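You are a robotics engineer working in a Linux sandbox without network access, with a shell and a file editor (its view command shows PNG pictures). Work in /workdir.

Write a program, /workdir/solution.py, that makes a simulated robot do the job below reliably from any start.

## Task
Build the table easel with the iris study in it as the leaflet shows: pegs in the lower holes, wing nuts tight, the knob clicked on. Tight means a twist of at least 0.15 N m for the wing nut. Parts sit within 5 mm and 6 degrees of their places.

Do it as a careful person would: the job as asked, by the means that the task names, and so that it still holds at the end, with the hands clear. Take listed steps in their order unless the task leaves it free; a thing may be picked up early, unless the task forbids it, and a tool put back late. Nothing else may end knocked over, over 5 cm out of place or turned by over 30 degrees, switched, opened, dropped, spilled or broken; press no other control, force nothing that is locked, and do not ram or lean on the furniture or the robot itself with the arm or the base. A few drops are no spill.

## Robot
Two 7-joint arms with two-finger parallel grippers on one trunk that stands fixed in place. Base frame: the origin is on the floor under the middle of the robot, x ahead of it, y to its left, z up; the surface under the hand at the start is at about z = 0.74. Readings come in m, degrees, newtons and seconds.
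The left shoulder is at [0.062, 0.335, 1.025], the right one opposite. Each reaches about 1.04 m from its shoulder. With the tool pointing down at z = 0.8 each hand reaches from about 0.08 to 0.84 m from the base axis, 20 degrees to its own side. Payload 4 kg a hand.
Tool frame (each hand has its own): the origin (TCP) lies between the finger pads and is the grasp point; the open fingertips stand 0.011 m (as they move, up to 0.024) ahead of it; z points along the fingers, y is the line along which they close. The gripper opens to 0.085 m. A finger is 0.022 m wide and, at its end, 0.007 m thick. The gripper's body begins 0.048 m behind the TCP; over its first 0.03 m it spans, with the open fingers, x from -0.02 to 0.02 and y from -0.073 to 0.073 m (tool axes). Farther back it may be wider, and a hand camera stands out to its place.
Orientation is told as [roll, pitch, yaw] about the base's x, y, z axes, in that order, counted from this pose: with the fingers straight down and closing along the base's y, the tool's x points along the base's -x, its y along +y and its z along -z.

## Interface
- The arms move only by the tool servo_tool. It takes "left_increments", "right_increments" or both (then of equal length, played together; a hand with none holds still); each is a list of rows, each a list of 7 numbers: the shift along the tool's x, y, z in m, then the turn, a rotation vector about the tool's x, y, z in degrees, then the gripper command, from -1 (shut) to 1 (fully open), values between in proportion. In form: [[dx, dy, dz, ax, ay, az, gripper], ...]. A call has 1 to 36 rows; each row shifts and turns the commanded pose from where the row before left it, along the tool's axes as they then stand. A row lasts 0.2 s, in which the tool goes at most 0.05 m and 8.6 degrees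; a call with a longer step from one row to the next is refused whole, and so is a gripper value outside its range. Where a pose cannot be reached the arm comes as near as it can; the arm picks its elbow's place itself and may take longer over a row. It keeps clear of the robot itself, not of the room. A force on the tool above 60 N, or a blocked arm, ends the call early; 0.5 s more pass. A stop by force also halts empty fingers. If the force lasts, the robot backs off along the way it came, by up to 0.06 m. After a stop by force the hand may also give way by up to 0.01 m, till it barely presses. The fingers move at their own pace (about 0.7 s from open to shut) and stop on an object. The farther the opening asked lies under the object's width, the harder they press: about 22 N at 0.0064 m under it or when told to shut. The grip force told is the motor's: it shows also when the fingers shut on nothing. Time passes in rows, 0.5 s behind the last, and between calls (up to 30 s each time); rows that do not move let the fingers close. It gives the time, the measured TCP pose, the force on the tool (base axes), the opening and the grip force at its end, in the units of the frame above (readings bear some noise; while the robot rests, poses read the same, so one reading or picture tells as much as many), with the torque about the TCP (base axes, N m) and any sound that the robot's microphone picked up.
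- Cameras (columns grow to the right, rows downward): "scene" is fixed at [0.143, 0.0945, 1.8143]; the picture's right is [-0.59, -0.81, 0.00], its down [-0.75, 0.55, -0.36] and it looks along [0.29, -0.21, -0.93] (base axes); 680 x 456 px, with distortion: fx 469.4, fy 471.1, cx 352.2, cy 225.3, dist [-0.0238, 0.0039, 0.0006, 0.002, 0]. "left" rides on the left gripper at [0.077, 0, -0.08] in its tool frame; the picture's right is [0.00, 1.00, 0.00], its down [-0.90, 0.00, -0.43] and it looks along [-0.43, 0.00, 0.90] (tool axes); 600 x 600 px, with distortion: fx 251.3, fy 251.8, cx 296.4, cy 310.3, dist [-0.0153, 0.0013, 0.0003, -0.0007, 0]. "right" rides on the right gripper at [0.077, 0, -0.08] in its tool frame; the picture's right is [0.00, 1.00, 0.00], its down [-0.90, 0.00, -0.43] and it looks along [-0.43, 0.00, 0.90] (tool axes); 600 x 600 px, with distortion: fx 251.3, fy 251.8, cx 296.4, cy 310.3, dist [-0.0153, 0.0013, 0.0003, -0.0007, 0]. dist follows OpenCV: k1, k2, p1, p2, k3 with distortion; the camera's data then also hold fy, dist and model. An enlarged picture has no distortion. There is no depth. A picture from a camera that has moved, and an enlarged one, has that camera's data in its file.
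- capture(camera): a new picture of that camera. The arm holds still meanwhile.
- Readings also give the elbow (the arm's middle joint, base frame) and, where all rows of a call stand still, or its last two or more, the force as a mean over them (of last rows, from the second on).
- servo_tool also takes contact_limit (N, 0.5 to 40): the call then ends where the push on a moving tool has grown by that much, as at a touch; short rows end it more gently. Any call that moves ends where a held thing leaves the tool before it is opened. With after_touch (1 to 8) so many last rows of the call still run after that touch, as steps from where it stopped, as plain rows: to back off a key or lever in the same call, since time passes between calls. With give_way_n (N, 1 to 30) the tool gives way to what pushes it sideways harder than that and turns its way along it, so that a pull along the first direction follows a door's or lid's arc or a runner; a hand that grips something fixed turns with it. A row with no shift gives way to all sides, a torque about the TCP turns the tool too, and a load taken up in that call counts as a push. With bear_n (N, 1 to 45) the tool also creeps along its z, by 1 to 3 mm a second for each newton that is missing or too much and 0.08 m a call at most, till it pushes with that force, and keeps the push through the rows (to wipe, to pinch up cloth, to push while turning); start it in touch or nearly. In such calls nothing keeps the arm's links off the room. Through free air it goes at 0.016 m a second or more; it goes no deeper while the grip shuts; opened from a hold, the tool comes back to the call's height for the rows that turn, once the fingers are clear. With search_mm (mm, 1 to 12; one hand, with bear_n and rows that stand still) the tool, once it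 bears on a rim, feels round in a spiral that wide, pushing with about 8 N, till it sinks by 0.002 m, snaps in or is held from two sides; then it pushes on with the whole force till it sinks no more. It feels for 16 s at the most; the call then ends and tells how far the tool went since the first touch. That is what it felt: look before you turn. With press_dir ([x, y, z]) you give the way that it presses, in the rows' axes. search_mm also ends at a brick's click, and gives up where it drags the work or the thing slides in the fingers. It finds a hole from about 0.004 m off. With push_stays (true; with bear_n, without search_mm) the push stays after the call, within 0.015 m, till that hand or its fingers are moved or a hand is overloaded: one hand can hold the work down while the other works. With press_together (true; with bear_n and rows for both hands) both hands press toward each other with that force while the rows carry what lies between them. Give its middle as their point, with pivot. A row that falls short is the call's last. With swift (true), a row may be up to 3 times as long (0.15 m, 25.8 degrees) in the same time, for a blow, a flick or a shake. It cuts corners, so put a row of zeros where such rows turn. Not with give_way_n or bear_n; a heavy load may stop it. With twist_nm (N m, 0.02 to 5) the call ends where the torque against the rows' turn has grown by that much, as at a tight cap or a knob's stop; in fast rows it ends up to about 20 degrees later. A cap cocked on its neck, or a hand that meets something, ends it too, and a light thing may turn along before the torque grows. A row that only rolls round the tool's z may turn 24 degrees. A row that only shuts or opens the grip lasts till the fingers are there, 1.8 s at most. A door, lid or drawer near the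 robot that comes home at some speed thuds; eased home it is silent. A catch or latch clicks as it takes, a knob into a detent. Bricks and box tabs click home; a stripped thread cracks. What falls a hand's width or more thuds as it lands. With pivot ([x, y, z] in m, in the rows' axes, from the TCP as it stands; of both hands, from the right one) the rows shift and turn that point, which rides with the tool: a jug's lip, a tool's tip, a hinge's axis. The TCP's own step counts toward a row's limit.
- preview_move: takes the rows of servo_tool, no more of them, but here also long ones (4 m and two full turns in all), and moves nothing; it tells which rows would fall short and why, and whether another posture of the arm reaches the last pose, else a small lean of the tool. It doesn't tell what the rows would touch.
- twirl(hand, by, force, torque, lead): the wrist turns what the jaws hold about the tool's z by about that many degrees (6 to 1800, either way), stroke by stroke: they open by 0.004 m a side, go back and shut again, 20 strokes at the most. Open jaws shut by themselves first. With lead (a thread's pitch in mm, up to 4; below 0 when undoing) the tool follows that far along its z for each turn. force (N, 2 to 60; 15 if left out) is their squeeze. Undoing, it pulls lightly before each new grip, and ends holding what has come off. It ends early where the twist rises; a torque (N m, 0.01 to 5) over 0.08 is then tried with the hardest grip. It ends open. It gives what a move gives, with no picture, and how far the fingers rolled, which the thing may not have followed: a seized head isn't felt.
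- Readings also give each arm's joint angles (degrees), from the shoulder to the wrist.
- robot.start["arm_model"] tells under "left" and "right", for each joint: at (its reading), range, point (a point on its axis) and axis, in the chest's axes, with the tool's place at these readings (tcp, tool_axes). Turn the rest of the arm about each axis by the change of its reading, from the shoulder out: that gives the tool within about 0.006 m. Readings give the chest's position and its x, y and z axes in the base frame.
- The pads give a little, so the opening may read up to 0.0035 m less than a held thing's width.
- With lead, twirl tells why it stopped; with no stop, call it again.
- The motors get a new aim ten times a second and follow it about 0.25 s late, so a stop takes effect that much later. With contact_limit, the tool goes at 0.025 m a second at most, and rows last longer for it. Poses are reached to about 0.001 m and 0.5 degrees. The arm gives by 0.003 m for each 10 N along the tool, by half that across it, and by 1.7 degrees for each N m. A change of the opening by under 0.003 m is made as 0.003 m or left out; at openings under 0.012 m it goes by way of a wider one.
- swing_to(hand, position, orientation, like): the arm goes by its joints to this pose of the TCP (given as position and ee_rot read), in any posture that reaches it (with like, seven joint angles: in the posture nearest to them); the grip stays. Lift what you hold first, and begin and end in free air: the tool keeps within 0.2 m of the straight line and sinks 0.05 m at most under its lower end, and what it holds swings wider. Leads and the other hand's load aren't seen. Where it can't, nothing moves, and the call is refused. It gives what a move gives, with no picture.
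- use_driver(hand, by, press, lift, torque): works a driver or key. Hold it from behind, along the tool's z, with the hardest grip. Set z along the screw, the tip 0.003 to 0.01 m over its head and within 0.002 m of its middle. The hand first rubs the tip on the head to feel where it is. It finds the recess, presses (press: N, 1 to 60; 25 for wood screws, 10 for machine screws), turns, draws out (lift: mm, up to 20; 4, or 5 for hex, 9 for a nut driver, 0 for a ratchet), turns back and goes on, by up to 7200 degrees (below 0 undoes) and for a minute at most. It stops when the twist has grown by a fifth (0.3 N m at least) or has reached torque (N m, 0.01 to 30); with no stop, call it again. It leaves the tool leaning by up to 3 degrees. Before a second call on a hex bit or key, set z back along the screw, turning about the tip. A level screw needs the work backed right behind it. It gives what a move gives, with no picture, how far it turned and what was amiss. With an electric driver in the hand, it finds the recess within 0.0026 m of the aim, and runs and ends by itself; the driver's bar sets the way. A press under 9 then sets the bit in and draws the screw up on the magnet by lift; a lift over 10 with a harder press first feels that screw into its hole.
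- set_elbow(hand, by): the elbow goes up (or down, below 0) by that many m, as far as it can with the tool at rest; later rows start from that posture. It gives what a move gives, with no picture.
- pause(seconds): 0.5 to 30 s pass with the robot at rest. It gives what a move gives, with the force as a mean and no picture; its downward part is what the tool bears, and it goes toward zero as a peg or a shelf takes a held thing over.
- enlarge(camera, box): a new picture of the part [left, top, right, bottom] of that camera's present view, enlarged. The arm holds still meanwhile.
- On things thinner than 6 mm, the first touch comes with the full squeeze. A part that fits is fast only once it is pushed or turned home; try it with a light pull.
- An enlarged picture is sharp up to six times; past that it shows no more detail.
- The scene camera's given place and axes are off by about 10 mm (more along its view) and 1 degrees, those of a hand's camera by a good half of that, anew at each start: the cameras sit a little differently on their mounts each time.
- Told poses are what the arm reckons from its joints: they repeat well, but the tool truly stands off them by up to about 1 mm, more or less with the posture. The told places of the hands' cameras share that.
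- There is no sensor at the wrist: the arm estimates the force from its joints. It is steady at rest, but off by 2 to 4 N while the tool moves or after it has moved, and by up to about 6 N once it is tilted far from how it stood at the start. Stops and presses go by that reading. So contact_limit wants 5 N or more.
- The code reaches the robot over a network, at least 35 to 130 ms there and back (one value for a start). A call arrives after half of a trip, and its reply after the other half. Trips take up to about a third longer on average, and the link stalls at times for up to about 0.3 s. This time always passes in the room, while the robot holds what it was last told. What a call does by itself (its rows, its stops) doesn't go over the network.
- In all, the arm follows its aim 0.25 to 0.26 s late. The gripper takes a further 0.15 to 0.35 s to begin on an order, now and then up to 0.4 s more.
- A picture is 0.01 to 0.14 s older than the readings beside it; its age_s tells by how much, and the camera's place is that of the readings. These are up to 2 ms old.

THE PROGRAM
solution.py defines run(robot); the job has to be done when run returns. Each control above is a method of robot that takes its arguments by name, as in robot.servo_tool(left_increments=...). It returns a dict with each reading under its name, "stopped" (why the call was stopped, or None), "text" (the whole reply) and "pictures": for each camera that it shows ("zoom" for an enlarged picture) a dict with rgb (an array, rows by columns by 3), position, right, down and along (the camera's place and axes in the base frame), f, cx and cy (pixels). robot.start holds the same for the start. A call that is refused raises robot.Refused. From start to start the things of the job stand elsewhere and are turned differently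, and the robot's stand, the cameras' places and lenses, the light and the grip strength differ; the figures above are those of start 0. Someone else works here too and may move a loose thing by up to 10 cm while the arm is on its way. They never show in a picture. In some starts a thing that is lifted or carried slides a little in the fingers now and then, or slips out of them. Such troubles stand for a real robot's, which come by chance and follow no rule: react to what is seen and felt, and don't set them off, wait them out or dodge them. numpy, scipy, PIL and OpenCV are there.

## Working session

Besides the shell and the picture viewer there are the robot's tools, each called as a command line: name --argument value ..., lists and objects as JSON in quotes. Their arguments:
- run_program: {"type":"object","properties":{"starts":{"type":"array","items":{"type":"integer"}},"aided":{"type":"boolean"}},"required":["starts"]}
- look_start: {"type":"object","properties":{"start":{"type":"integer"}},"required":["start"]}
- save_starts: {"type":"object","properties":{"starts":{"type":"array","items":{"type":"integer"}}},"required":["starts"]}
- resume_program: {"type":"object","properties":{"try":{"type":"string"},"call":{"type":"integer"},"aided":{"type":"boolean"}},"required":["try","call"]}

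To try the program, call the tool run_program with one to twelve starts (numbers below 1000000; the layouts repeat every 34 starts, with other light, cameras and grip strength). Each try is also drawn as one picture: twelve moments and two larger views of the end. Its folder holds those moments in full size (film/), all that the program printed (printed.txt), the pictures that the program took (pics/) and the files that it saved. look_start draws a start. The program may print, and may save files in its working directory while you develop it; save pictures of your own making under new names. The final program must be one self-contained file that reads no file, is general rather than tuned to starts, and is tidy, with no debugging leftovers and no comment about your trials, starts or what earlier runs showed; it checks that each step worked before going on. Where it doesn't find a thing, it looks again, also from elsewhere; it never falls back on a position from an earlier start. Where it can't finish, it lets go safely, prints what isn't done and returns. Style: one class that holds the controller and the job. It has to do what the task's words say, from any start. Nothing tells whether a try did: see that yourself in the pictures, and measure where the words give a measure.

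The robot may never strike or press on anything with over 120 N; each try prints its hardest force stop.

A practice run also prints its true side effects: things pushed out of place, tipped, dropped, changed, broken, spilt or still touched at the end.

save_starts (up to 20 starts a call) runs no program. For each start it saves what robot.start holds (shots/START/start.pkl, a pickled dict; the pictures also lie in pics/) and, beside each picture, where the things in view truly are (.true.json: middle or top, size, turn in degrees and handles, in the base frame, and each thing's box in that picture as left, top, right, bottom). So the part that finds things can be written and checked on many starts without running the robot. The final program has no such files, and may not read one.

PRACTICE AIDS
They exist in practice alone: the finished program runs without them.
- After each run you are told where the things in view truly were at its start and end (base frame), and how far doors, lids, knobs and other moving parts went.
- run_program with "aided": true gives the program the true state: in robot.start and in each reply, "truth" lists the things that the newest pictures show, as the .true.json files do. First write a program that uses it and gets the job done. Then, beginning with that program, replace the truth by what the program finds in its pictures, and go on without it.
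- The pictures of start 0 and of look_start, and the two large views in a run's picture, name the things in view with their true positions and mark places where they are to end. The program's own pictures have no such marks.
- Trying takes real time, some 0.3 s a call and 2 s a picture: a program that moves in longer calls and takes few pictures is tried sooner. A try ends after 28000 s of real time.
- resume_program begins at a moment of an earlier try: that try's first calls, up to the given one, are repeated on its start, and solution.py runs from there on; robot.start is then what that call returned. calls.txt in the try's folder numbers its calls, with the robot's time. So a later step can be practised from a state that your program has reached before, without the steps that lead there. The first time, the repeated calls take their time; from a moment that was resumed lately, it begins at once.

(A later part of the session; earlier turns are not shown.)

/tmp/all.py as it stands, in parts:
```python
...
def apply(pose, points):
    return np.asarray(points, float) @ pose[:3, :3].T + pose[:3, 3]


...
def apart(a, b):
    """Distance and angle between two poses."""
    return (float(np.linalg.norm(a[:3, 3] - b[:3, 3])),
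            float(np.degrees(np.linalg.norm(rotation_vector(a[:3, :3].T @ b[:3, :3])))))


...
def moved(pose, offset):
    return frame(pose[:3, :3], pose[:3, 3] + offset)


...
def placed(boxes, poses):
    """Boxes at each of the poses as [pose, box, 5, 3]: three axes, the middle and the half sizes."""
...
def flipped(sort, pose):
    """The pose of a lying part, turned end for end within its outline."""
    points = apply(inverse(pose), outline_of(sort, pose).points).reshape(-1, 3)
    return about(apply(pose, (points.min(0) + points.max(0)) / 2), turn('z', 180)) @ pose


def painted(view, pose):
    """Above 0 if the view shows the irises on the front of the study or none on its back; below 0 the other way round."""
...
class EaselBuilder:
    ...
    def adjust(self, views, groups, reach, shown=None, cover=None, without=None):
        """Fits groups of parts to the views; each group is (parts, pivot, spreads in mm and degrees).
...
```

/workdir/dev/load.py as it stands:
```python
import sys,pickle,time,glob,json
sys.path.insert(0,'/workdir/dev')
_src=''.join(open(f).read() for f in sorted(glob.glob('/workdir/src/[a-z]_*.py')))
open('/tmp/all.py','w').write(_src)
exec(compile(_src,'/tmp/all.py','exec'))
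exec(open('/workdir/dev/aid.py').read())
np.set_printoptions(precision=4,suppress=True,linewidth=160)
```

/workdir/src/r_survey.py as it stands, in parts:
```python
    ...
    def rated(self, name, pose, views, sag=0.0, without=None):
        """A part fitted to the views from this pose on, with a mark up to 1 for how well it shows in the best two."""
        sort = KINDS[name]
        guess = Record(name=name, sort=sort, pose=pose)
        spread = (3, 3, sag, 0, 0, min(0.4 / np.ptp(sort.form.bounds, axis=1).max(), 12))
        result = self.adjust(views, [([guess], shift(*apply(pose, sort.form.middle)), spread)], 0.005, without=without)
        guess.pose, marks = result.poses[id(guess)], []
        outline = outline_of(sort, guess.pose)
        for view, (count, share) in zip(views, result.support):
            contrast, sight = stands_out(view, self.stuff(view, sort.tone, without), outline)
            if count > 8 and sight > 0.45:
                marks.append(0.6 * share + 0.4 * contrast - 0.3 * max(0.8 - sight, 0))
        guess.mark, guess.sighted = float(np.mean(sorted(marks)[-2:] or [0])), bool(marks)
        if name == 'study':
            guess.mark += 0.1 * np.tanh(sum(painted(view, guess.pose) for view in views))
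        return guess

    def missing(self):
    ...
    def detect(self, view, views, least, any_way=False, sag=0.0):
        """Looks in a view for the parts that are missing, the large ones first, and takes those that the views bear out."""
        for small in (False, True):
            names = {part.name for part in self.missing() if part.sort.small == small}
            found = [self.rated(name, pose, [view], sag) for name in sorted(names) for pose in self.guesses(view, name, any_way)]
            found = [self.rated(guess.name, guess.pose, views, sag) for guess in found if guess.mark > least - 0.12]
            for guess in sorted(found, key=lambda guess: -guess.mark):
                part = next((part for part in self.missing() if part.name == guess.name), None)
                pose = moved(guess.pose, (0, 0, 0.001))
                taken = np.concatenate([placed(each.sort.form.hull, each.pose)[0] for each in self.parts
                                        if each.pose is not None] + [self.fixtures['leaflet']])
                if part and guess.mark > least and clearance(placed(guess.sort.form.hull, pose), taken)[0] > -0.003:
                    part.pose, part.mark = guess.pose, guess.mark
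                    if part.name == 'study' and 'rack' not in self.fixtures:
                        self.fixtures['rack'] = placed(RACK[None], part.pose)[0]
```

View /tmp/m.png

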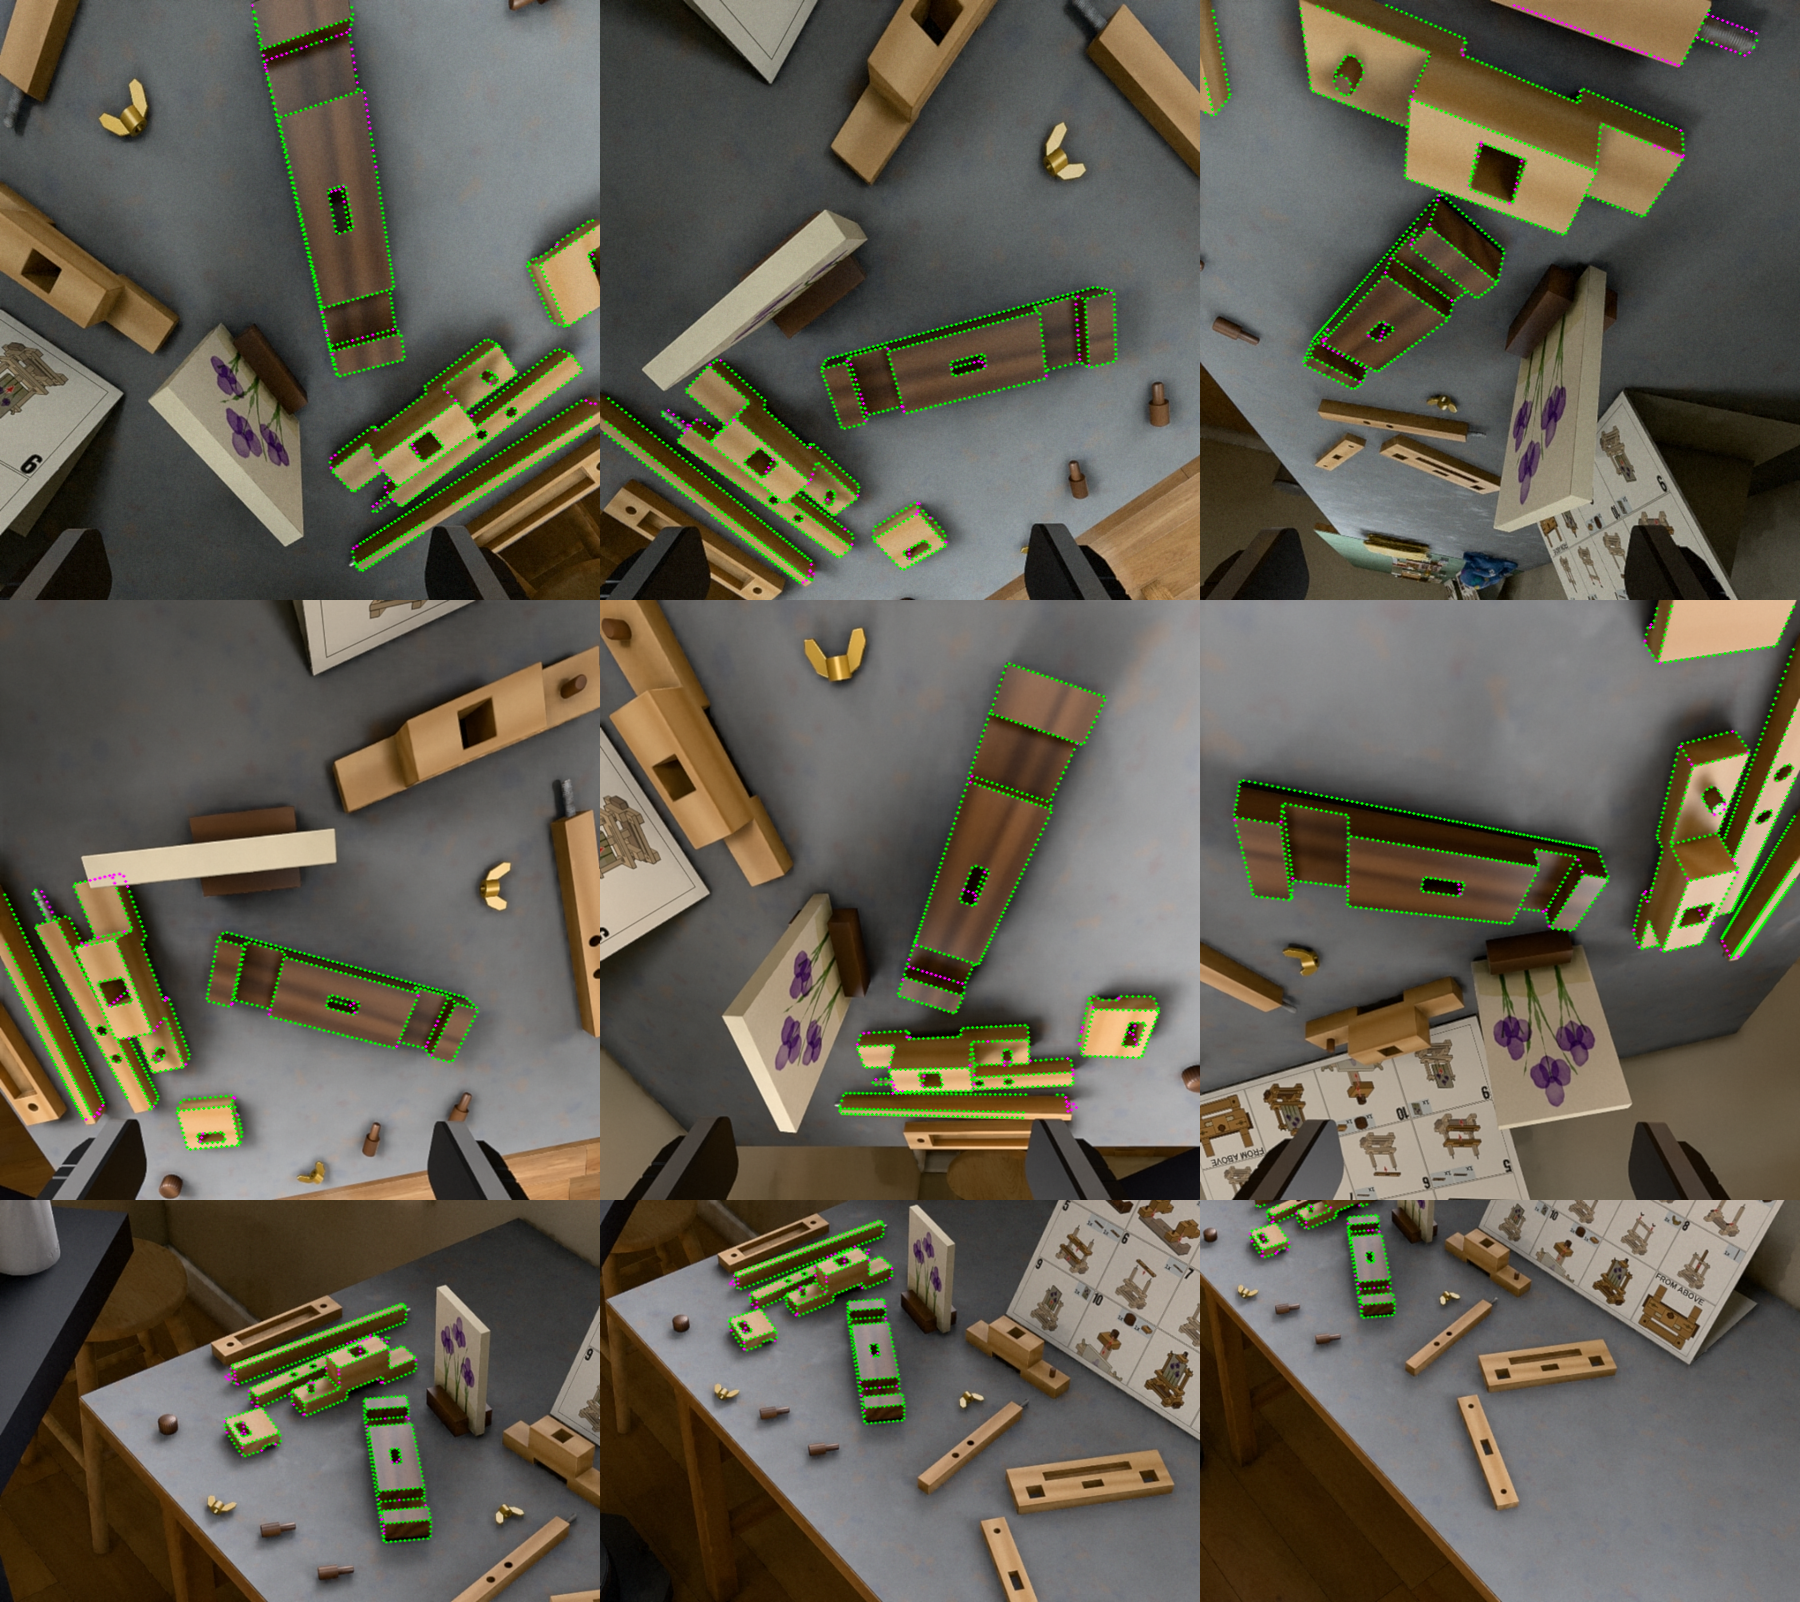

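```bash
cd /workdir; python3 - <<'E'
s=open('src/r_survey.py').read()
s=s.replace('''        if name == 'study':
            guess.mark += 0.1 * np.tanh(sum(painted(view, guess.pose) for view in views))
        return guess
''','''        sight = apply(guess.pose, sort.form.middle) - views[0].pose[:3, 3]
        guess.pose = moved(guess.pose, sight * (pose[2, 3] - guess.pose[2, 3]) / sight[2])
        return guess

    def is_reversed(self, part, views):
        """Whether the views show a lying part the other way round than it is thought to be."""
        if part.name == 'study':
            return sum(painted(view, part.pose) for view in views) < -0.1
        other, matched = flipped(part.sort, part.pose), []
        if part.sort.small or min(apart(part.pose @ alike, other)[1] for alike in part.sort.alike) < 20:
            return False
        for pose in (part.pose, other):
            guess = Record(sort=part.sort, pose=pose)
            result = self.adjust(views, [([guess], pose, (0.01, 0, 0, 0, 0, 0))], 0.0, without=part)
            matched.append(result.count * (result.share - 0.3))
        return matched[1] > matched[0] + 2
''')
s=s.replace('''                    part.pose, part.mark = guess.pose, guess.mark
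''','''                    part.pose, part.mark = guess.pose, guess.mark
                    if self.is_reversed(part, views):
                        part.pose = flipped(part.sort, part.pose)
''').replace("                pose = moved(guess.pose, (0, 0, 0.001))\n","").replace("placed(guess.sort.form.hull, pose), taken","placed(guess.sort.form.hull, guess.pose), taken")
open('src/r_survey.py','w').write(s)
E
python3 /tmp/f.py 33,1,0,3,13,17
```

```text
33
   first 4.2 sole:0.80/8.6/0 foot:0.88/6.3/0 foot:0.79/12.4/0 upright:0.84/5.5/1 nut:0.93/12.5/0 mast:0.88/5.5/180 clamp:0.94/6.3/0 MISSING ['upright', 'peg', 'peg', 'trough', 'ledge', 'rail', 'nut', 'study', 'knob']
   calib 0.9164255319148936 [array([ 6.9, -0.6,  7. ]), array([ 3. , -0.1, -4.8])]
   calib 7.0 sole:0.80/0.7/0 foot:0.88/0.5/0 foot:0.79/1.3/0 upright:0.84/0.8/0 nut:0.93/12.5/0 mast:0.88/9.7/180 clamp:0.94/0.7/0 MISSING ['upright', 'peg', 'peg', 'trough', 'ledge', 'rail', 'nut', 'study', 'knob']
   0.75 20.2 sole:0.92/0.8/0 foot:0.84/1.3/0 foot:0.88/0.6/0 upright:0.96/0.4/1 upright:0.93/0.9/0 peg:0.84/0.4/1 peg:0.94/0.5/0 trough:0.82/1.6/0 ledge:0.95/1.1/0 rail:0.93/1.2/1 nut:0.88/0.2/1 nut:0.94/0.6/0 mast:0.94/1.3/0 study:0.85/1.3/0 clamp:0.96/0.7/0 knob:0.84/1.9/0 MISSING []
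   0.65 20.2 sole:0.92/0.8/0 foot:0.84/1.3/0 foot:0.88/0.6/0 upright:0.96/0.4/1 upright:0.93/0.9/0 peg:0.84/0.4/1 peg:0.94/0.5/0 trough:0.82/1.6/0 ledge:0.95/1.1/0 rail:0.93/1.2/1 nut:0.88/0.2/1 nut:0.94/0.6/0 mast:0.94/1.3/0 study:0.85/1.3/0 clamp:0.96/0.7/0 knob:0.84/1.9/0 MISSING []
   calib 0.9255294391435885 [array([ 6.9, -0.8,  7.1]), array([ 3. , -0.2, -4.6])] [1.7394 1.0591 0.7542 0.725  1.1549 0.9344 0.2471 0.2097 0.2019 0.505  0.8628 1.1299 0.2964 0.2222 0.2061 0.5486 0.9855 0.9453]
   calib 21.2 sole:0.92/0.8/0 foot:0.84/1.3/0 foot:0.88/0.4/0 upright:0.96/0.5/1 upright:0.93/0.7/0 peg:0.84/0.4/1 peg:0.94/0.5/0 trough:0.82/1.2/0 ledge:0.95/0.9/0 rail:0.93/0.8/1 nut:0.88/0.2/1 nut:0.94/0.6/0 mast:0.94/1.0/0 study:0.85/1.2/0 clamp:0.96/0.5/0 knob:0.84/1.9/0 MISSING []
1
   first 3.7 sole:0.86/6.8/0 upright:0.97/6.7/0 peg:0.87/6.5/1 rail:0.73/243.9/48 nut:0.91/8.6/1 nut:0.78/4.9/10 mast:0.83/3.6/180 clamp:0.96/6.1/0 MISSING ['foot', 'foot', 'upright', 'peg', 'trough', 'ledge', 'study', 'knob']
   calib 0.8096335561189214 [array([2.6, 2.6, 5.9]), array([-3.4,  2.6,  5.9])]
   calib 5.7 sole:0.86/1.0/0 upright:0.97/1.5/0 peg:0.87/6.5/1 rail:0.73/245.7/49 nut:0.91/8.6/1 nut:0.78/4.9/10 mast:0.83/9.7/180 clamp:0.96/1.0/0 MISSING ['foot', 'foot', 'upright', 'peg', 'trough', 'ledge', 'study', 'knob']
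   0.75 14.5 sole:0.88/1.0/0 foot:0.91/0.2/1 foot:0.90/0.3/0 upright:0.87/0.4/0 upright:0.96/1.4/0 peg:0.90/0.2/0 peg:0.86/1.0/1 trough:0.86/2.0/1 ledge:0.96/1.9/0 rail:0.92/1.7/1 nut:0.93/0.8/0 nut:0.88/1.7/1 mast:0.92/1.4/0 study:0.76/1.1/0 clamp:0.98/1.0/0 knob:0.94/1.8/0 MISSING []
   0.65 14.5 sole:0.88/1.0/0 foot:0.91/0.2/1 foot:0.90/0.3/0 upright:0.87/0.4/0 upright:0.96/1.4/0 peg:0.90/0.2/0 peg:0.86/1.0/1 trough:0.86/2.0/1 ledge:0.96/1.9/0 rail:0.92/1.7/1 nut:0.93/0.8/0 nut:0.88/1.7/1 mast:0.92/1.4/0 study:0.76/1.1/0 clamp:0.98/1.0/0 knob:0.94/1.8/0 MISSING []
   calib 0.9120065789473685 [array([3. , 2.5, 6. ]), array([-3.6,  2.3,  6.1])] [1.5544 2.3729 0.4414 2.218  1.4321 1.2679 0.2768 0.2369 0.2073 0.574  0.9538 1.0178 0.2981 0.2532 0.205  0.6308 0.9703 1.0422]
   calib 15.4 sole:0.88/1.0/0 foot:0.91/0.2/0 foot:0.90/0.2/0 upright:0.87/0.3/0 upright:0.96/1.4/0 peg:0.90/0.2/0 peg:0.86/1.0/1 trough:0.86/1.9/0 ledge:0.96/0.8/0 rail:0.92/1.2/0 nut:0.93/0.8/0 nut:0.88/1.7/1 mast:0.92/1.2/0 study:0.76/0.9/0 clamp:0.98/1.0/0 knob:0.94/1.8/0 MISSING []
0
   first 3.8 sole:0.87/3.1/0 foot:0.90/2.8/0 foot:0.79/3.1/0 upright:0.88/4.5/0 upright:0.79/2.6/0 peg:0.93/5.1/0 peg:0.91/4.3/0 nut:0.83/3.3/3 nut:0.81/5.2/0 clamp:0.90/3.8/1 knob:0.99/4.1/0 MISSING ['trough', 'ledge', 'rail', 'mast', 'study']
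   calib 0.9234740918310897 [array([1.7, 0.4, 2.2]), array([ 1.9, -4.1, -6.7])]
   calib 6.2 sole:0.87/0.9/0 foot:0.90/1.6/0 foot:0.79/0.4/0 upright:0.88/2.0/0 upright:0.79/1.2/0 peg:0.93/5.1/0 peg:0.91/4.3/0 nut:0.83/3.3/3 nut:0.81/5.2/0 clamp:0.90/0.9/0 knob:0.99/4.1/0 MISSING ['trough', 'ledge', 'rail', 'mast', 'study']
   0.75 14.8 sole:0.90/1.1/0 foot:0.94/1.9/0 foot:0.94/0.2/0 upright:0.96/2.1/0 upright:0.89/1.0/0 peg:0.94/0.6/1 peg:0.87/1.3/1 trough:0.96/0.7/0 ledge:0.93/2.6/1 rail:0.93/1.7/1 nut:0.95/1.4/0 nut:0.90/2.2/0 mast:0.95/1.6/0 study:0.84/1.5/1 clamp:0.96/1.1/0 knob:1.00/1.5/0 MISSING []
   0.65 14.8 sole:0.90/1.1/0 foot:0.94/1.9/0 foot:0.94/0.2/0 upright:0.96/2.1/0 upright:0.89/1.0/0 peg:0.94/0.6/1 peg:0.87/1.3/1 trough:0.96/0.7/0 ledge:0.93/2.6/1 rail:0.93/1.7/1 nut:0.95/1.4/0 nut:0.90/2.2/0 mast:0.95/1.6/0 study:0.84/1.5/1 clamp:0.96/1.1/0 knob:1.00/1.5/0 MISSING []
   calib 0.9060134856199257 [array([1.7, 0.3, 2.2]), array([ 1.8, -3.9, -6.6])] [1.663  1.5586 0.5436 1.3807 1.4694 1.2781 0.2738 0.2456 0.2114 0.599  0.944  1.0967 0.3127 0.2498 0.2185 0.6087 0.9976 1.0893]
   calib 15.7 sole:0.90/0.9/0 foot:0.94/1.6/0 foot:0.94/0.4/0 upright:0.96/1.9/0 upright:0.89/1.2/0 peg:0.94/0.6/1 peg:0.87/1.3/1 trough:0.96/0.7/0 ledge:0.93/2.4/1 rail:0.93/1.7/0 nut:0.95/1.4/0 nut:0.90/2.2/0 mast:0.95/1.7/0 study:0.84/1.2/0 clamp:0.96/0.9/0 knob:1.00/1.5/0 MISSING []
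3
   first 3.8 sole:0.83/4.8/1 foot:0.92/6.2/1 foot:0.89/2.0/1 upright:0.78/2.2/0 peg:0.82/3.3/0 peg:0.81/4.0/0 nut:0.90/1.3/0 nut:0.82/6.7/4 study:0.80/4.8/1 clamp:1.00/4.0/0 MISSING ['upright', 'trough', 'ledge', 'rail', 'mast', 'knob']
   calib 0.9229940764674206 [array([-4.4,  1.2, -5. ]), array([0.7, 4.5, 0.9])]
   calib 6.4 sole:0.83/1.3/0 foot:0.92/0.7/1 foot:0.89/0.9/1 upright:0.78/1.6/0 peg:0.82/3.3/0 peg:0.81/4.0/0 nut:0.90/1.3/0 nut:0.82/6.7/4 study:0.80/0.9/0 clamp:1.00/1.0/0 MISSING ['upright', 'trough', 'ledge', 'rail', 'mast', 'knob']
   0.75 15.3 sole:0.87/1.6/0 foot:0.96/1.2/1 foot:0.93/0.9/0 upright:0.96/0.9/0 upright:0.90/1.9/0 peg:0.94/1.0/0 peg:0.90/0.8/1 trough:0.80/1.6/3 ledge:0.94/0.6/0 rail:0.98/0.6/0 nut:0.91/1.1/0 nut:0.92/1.5/3 mast:0.96/1.9/0 study:0.81/1.0/0 clamp:0.98/1.3/0 knob:0.95/1.2/0 MISSING []
   0.65 15.3 sole:0.87/1.6/0 foot:0.96/1.2/1 foot:0.93/0.9/0 upright:0.96/0.9/0 upright:0.90/1.9/0 peg:0.94/1.0/0 peg:0.90/0.8/1 trough:0.80/1.6/3 ledge:0.94/0.6/0 rail:0.98/0.6/0 nut:0.91/1.1/0 nut:0.92/1.5/3 mast:0.96/1.9/0 study:0.81/1.0/0 clamp:0.98/1.3/0 knob:0.95/1.2/0 MISSING []
   calib 0.9183897028618376 [array([-4.5,  1.2, -5. ]), array([0.7, 4.4, 0.8])] [2.8387 2.6299 0.7164 1.7999 1.9246 1.2493 0.2856 0.2464 0.2144 0.6468 0.9642 1.0067 0.2555 0.2332 0.2062 0.5764 0.8374 1.0543]
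   calib 16.2 sole:0.87/1.3/0 foot:0.96/0.9/1 foot:0.93/0.7/1 upright:0.96/0.8/0 upright:0.90/1.7/0 peg:0.94/1.0/0 peg:0.90/0.8/1 trough:0.80/1.6/3 ledge:0.94/0.7/0 rail:0.98/0.5/0 nut:0.91/1.1/0 nut:0.92/1.5/3 mast:0.96/1.8/0 study:0.81/0.9/1 clamp:0.98/1.0/0 knob:0.95/1.2/0 MISSING []
13
   first 3.9 sole:0.74/8.0/0 foot:0.94/10.5/0 foot:0.81/6.6/1 upright:0.78/7.4/0 peg:0.85/5.1/0 peg:0.84/4.8/0 nut:0.81/11.6/1 knob:0.86/4.9/0 MISSING ['upright', 'trough', 'ledge', 'rail', 'nut', 'mast', 'study', 'clamp']
   calib 0.9399633363886343 [array([-0.9,  3.4, -6. ]), array([-3.1, -1.6, -3.8])]
   calib 5.8 sole:0.74/0.6/0 foot:0.94/0.3/0 foot:0.81/0.6/0 upright:0.78/0.1/0 peg:0.85/5.1/0 peg:0.84/4.8/0 nut:0.81/11.6/1 knob:0.86/4.9/0 MISSING ['upright', 'trough', 'ledge', 'rail', 'nut', 'mast', 'study', 'clamp']
   0.75 16.4 sole:0.88/0.9/0 foot:0.91/0.7/0 foot:0.89/0.7/0 upright:0.88/1.0/0 upright:0.94/0.5/0 peg:0.94/0.5/0 peg:0.88/0.3/1 trough:0.97/0.8/0 ledge:0.94/1.4/0 rail:0.96/0.5/0 nut:0.88/0.5/0 nut:0.80/0.9/3 mast:0.81/0.3/0 clamp:0.89/0.7/0 knob:0.94/1.1/0 MISSING ['study']
   0.65 17.0 sole:0.88/0.9/0 foot:0.91/0.7/0 foot:0.89/0.7/0 upright:0.88/1.0/0 upright:0.94/0.5/0 peg:0.94/0.5/0 peg:0.88/0.3/1 trough:0.97/0.8/0 ledge:0.94/1.4/0 rail:0.96/0.5/0 nut:0.88/0.5/0 nut:0.80/0.9/3 mast:0.81/0.3/0 study:0.71/1.1/1 clamp:0.89/0.7/0 knob:0.94/1.1/0 MISSING []
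   calib 0.9153225806451613 [array([-1.2,  3.4, -5.9]), array([-3.3, -1.7, -3.8])] [1.873  2.6033 0.4772 2.4708 1.7616 1.2142 0.2881 0.2479 0.212  0.6115 0.9531 0.929  0.2876 0.2585 0.207  0.6271 0.9172 0.9578]
   calib 18.0 sole:0.88/0.6/0 foot:0.91/0.1/0 foot:0.89/0.5/0 upright:0.88/0.6/0 upright:0.94/0.2/0 peg:0.94/0.5/0 peg:0.88/0.3/1 trough:0.97/0.6/0 ledge:0.94/1.2/0 rail:0.96/0.9/0 nut:0.88/0.5/0 nut:0.80/0.9/3 mast:0.81/0.4/0 study:0.71/0.9/0 clamp:0.89/1.0/0 knob:0.94/1.1/0 MISSING []
17
   first 3.8 sole:0.95/2.0/0 foot:0.94/4.3/0 upright:0.75/2.8/0 peg:0.94/2.8/1 peg:0.89/4.2/1 knob:1.00/4.0/0 MISSING ['foot', 'upright', 'trough', 'ledge', 'rail', 'nut', 'nut', 'mast', 'study', 'clamp']
   calib 0.9118271954674221 [array([ 0.5, -0.3,  6.2]), array([  0.9,  -2. , -20.7])]
   calib 5.2 sole:0.95/0.9/0 foot:0.94/0.5/0 upright:0.75/0.8/0 peg:0.94/2.8/1 peg:0.89/4.2/1 knob:1.00/4.0/0 MISSING ['foot', 'upright', 'trough', 'ledge', 'rail', 'nut', 'nut', 'mast', 'study', 'clamp']
   0.75 31.0 sole:0.95/0.7/0 foot:0.93/0.7/0 upright:0.92/0.7/0 peg:0.90/0.5/2 peg:0.83/0.8/1 rail:0.92/0.4/0 nut:0.77/1.0/0 clamp:0.96/0.5/0 knob:0.98/1.4/0 MISSING ['foot', 'upright', 'trough', 'ledge', 'nut', 'mast', 'study']
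   0.65 46.2 sole:0.95/0.7/0 foot:0.93/0.7/0 foot:0.75/1.4/1 upright:0.92/0.7/0 upright:0.78/0.8/0 peg:0.90/0.5/2 peg:0.83/0.8/1 rail:0.92/0.4/0 nut:0.77/1.0/0 nut:0.70/1.1/4 mast:0.66/0.3/0 clamp:0.96/0.5/0 knob:0.98/1.4/0 MISSING ['trough', 'ledge', 'study']
   calib 0.8902562033487996 [array([ 0.6, -0.3,  6.2]), array([  1.2,  -2.3, -20.7])] [6.9004 4.6999 1.7319 4.3329 6.3593 3.6247 0.3101 0.2711 0.2097 0.719  1.069  1.0346 0.3379 0.2919 0.2237 0.739  1.0425 1.1194]
   calib 46.8 sole:0.95/0.9/0 foot:0.93/0.6/0 foot:0.75/1.4/1 upright:0.92/0.8/0 upright:0.78/1.0/0 peg:0.90/0.5/2 peg:0.83/0.8/1 rail:0.92/0.5/0 nut:0.77/1.0/0 nut:0.70/1.1/4 mast:0.66/1.2/0 clamp:0.96/0.7/0 knob:0.98/1.4/0 MISSING ['trough', 'ledge', 'study']
```

```bash
cd /workdir; for r in 029 030 031; do echo == $r; cut -c1-260 runs/${r}_start0/printed.txt | tail -42; done; ls runs/031_start0
```

```text
== 029
resumed keys ['stopped', 'text', 'time', 'chest position', 'chest axes', '3.33 times; it has an f, cx and cy of its own', 'truth', 'pictures', 'arm_model']
[517] released [-69.26  -1.15  17.78] yaw -28.29 tilt 0.88 (111, 0.8018018018018018) site [ 485.48 -125.03  739.87] -89.5
[519] above [-69.33  -0.99  18.02] yaw -28.54 tilt 0.77 (114, 0.8508771929824561) site [ 485.68 -124.28  740.  ] -89.53
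[524] top [-69.47  -0.92  17.73] yaw -28.28 tilt 1.06 (87, 0.8275862068965517) site [ 485.3  -125.41  740.63] -89.56
[524] [ 26.9  42.4 -34.8  57.4  22.8  86.  152.9]
[527] down pos [484.8 -54.7 968.2] F [-0.2 -0.1 -0.3] T [-0.03 -0.03  0.16] open 44.4 0.0 []
[527] down [-69.35  -0.73  17.57] yaw -28.18 tilt 0.87 (81, 0.8148148148148148) site [ 485.28 -125.28  740.86] -89.5
[527] saved 338
[528] roll -30 pos [485.3 -55.  969.3] F [-0.1  1.1 -1.3] T [-0.19 -0.05 -0.02] open 44.4 0.1 []
[528]     [ 37.2  40.1  -9.9  63.2   6.5  77.3 132.1] -178.4
[529] roll 30 pos [484.8 -55.4 968.8] F [-0.4  0.4 -1.2] T [ 0.01 -0.1  -0.04] open 44.4 0.0 []
[529]     [ 26.9  43.6 -33.2  62.6  22.6  79.8 151.9] 151.6
== 030
left_wrist_torque: [0.14, 0.1, -0.09]
left_opening: 0.02
left_gripper_force: 0.0
left_joint angles: [55.9, 41.1, 29.0, 64.5, -19.2, 79.2, -0.7]
left_elbow: [0.2209, 0.1021, 1.3399]
right_position: [0.33, -0.4702, 1.1202]
right_ee_rot: [0.3, -0.1, -70.1]
right_force: [0.1, -1.1, 0.4]
right_mean force: [0.06, -0.84, 0.41]
right_wrist_torque: [0.13, 0.02, 0.11]
right_opening: 0.0356
right_gripper_force: 0.1
right_joint angles: [35.1, -5.6, 57.7, 95.8, 4.6, 87.0, 132.2]
right_elbow: [0.0351, -0.358, 1.4439]
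chest position: [0.0003, 0.0, 1.0248]
chest axes: [[1.0, 0.0, 0.0], [0.0, 1.0, 0.0], [0.0, 0.0, 1.0]]
fingers rolled: 360.0
strokes: 4
[563] twirled [-69.82  -0.98  17.89] yaw -27.19 tilt 0.51 (82, 0.43902439024390244) site [ 485.59 -126.23  740.41] -89.12
[586] twirl pos [485.1 -54.4 966.8] F [-0.6 -1.3 -0.7] T [ 0.19 -0.21  0.02] open 19.2 0.1 ['fingers rolled: 360.0', 'strokes: 3']
[586] [ 26.7  43.5 -33.   63.   22.3  79.3 152.2]
-1.3, -0.7]
left_mean force: [-0.62, -1.01, -0.57]
left_wrist_torque: [0.19, -0.21, 0.02]
left_opening: 0.0192
left_gripper_force: 0.1
left_joint angles: [26.7, 43.5, -33.0, 63.0, 22.3, 79.3, 152.2]
left_elbow: [0.3189, 0.206, 1.3322]
right_position: [0.33, -0.4702, 1.1202]
right_ee_rot: [0.3, -0.1, -70.1]
right_force: [-0.9, -1.3, 0.5]
right_mean force: [-0.91, -1.19, 0.36]
right_wrist_torque: [0.18, -0.07, 0.13]
right_opening: 0.0356
right_gripper_force: 0.0
right_joint angles: [35.1, -5.6, 57.7, 95.8, 4.6, 87.0, 132.2]
right_elbow: [0.0351, -0.358, 1.4439]
chest position: [0.0003, 0.0, 1.0248]
chest axes: [[1.0, 0.0, 0.0], [0.0, 1.0, 0.0], [0.0, 0.0, 1.0]]
fingers rolled: 360.0
strokes: 3
[586] twirled [-69.68  -0.68  17.81] yaw -27.33 tilt 0.21 (82, 0.45121951219512196) site [ 485.62 -125.44  740.08] -89.36
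== 031
resumed keys ['stopped', 'text', 'time', 'chest position', 'chest axes', '2.39 times; it has an f, cx and cy of its own', 'pictures', 'arm_model']
[535] roll 180 152 pos [483.7 -55.5 968.3] F [1.2 0.1 0.4] T [ 0.04  0.07 -0.13] open 16.8 0.5 []
[540] back [-69.52  -0.94  18.03] yaw 3.25 tilt 0.51 (88, 0.8068181818181818) site [ 485.29 -126.31  740.55] -89.3
[544] roll 180 151 pos [484.4 -55.5 969.3] F [-1.5  0.6  0.8] T [-0.01 -0.23 -0.02] open 17.2 0.5 []
[549] back [-69.22  -1.19  17.08] yaw 3.8 tilt 0.76 (88, 0.7727272727272727) site [ 485.58 -126.54  740.77] -89.23
[555] roll 180 151 pos [484.4 -55.6 969.2] F [-0.2  0.7  1.3] T [-0.03 -0.01 -0.11] open 17.2 0.4 []
[560] back [-69.17  -1.39  16.3 ] yaw 3.46 tilt 0.34 (88, 0.7613636363636364) site [ 485.58 -126.58  740.76] -89.16
[565] roll 180 151 pos [483.4 -56.  968.7] F [0.4 1.4 0.9] T [-0.14  0.01  0.07] open 17.6 0.5 []
[570] back [-68.97  -1.47  15.8 ] yaw 3.88 tilt 0.4 (88, 0.8068181818181818) site [ 485.34 -126.73  740.72] -89.15
[575] roll 180 152 pos [484.5 -55.  969.3] F [ 0.5  1.1 -0.2] T [-0.02  0.11 -0.01] open 17.6 0.3 []
[580] back [-68.96  -1.41  15.47] yaw 4.34 tilt 0.35 (89, 0.8089887640449438) site [ 485.55 -126.94  740.76] -89.13
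[584] roll 180 152 pos [484.6 -54.9 969.2] F [0.1 1.4 0.5] T [-0.08 -0.07  0.  ] open 16.8 0.2 []
[589] back [-68.86  -1.26  15.09] yaw 3.22 tilt 0.36 (88, 0.8295454545454546) site [ 485.84 -126.88  740.73] -89.11
[594] roll 180 151 pos [484.9 -55.2 969.5] F [-1.1 -0.3  0.1] T [ 0.06 -0.15 -0.08] open 17.2 0.6 []
[598] back [-68.92  -1.18  14.71] yaw 3.37 tilt 0.12 (88, 0.8068181818181818) site [ 485.73 -126.97  740.8 ] -89.11
[603] roll 180 152 pos [483.9 -55.2 968.7] F [-0.5  0.3 -0.9] T [0.05 0.1  0.  ] open 17.2 0.3 []
[608] back [-68.79  -1.16  14.34] yaw 3.77 tilt 0.07 (90, 0.7777777777777778) site [ 485.68 -126.83  740.62] -89.18
[613] roll 180 152 pos [484.8 -54.8 968.6] F [-1.3  0.6  0.4] T [ 0.03 -0.23 -0.04] open 17.2 0.1 []
[617] back [-68.9   -1.06  13.99] yaw 3.84 tilt 0.04 (93, 0.7849462365591398) site [ 485.56 -126.98  740.84] -89.14
[622] roll 180 151 pos [484.7 -54.6 969.2] F [1.  0.9 1.2] T [-0.06  0.07 -0.03] open 17.6 0.6 []
[626] back [-68.83  -0.97  13.57] yaw 3.45 tilt 0.11 (88, 0.8181818181818182) site [ 485.59 -126.95  740.9 ] -89.17
[630] roll 180 152 pos [484.8 -55.2 969.5] F [ 0.7  0.8 -0.2] T [-0.04  0.04 -0.09] open 17.6 0.9 []
[635] back [-68.79  -0.98  13.12] yaw 4.02 tilt 0.32 (91, 0.7692307692307693) site [ 485.52 -126.93  740.47] -89.17
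[639] roll 180 152 pos [484.5 -55.1 969.1] F [ 1.7 -0.3  0.8] T [0.12 0.28 0.01] open 16.8 0.3 []
[644] back [-68.91  -0.98  12.7 ] yaw 2.87 tilt 0.15 (92, 0.75) site [ 485.68 -126.86  740.55] -89.17
[647] roll 180 -91 pos [484.1 -54.6 967.4] F [ 0.9  1.2 -0.6] T [-0.16  0.15  0.07] open 18.0 1.6 ['stopped in row 4 (left hand): the torque grew by the amount asked; the commanded pose is now the measured one']
[648] saved 402
calls.txt
film
film.png
fit001.png
fit002.png
fit003.png
fit004.png
fit005.png
fit006.png
fit007.png
fit008.png
fit009.png
fit010.png
fit011.png
fit012.png
pics
printed.txt
solution.py
state402.pkl
```

```bash
cd /workdir; ls; wc -l src/* dev/*.py; cat build.sh
```

```text
build.sh
dev
pics
runs
shots
solution.py
src
start0
   189 src/a_geom.py
   193 src/b_arm.py
   183 src/c_vision.py
   161 src/d_parts.py
   174 src/e_find.py
    41 src/m_class.py
   137 src/n_move.py
   188 src/o_plan.py
    72 src/p_look.py
    82 src/q_calib.py
   116 src/r_survey.py
    51 dev/aid.py
    61 dev/base.py
    50 dev/exp1.py
    13 dev/exp2.py
   184 dev/lab.py
     7 dev/load.py
    29 dev/measure.py
    71 dev/measure2.py
     9 dev/mont.py
    28 dev/plotlay.py
    27 dev/shapes_p.py
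    30 dev/t1.py
    22 dev/t2.py
    24 dev/t_arm.py
     7 dev/truth.py
  2149 total
#!/bin/bash
# usage: build.sh [dev files...]
cd /workdir; cat src/[a-z]_*.py "$@" > solution.py; python3 -c "import ast;ast.parse(open('/workdir/solution.py').read())"; wc -l solution.py
```

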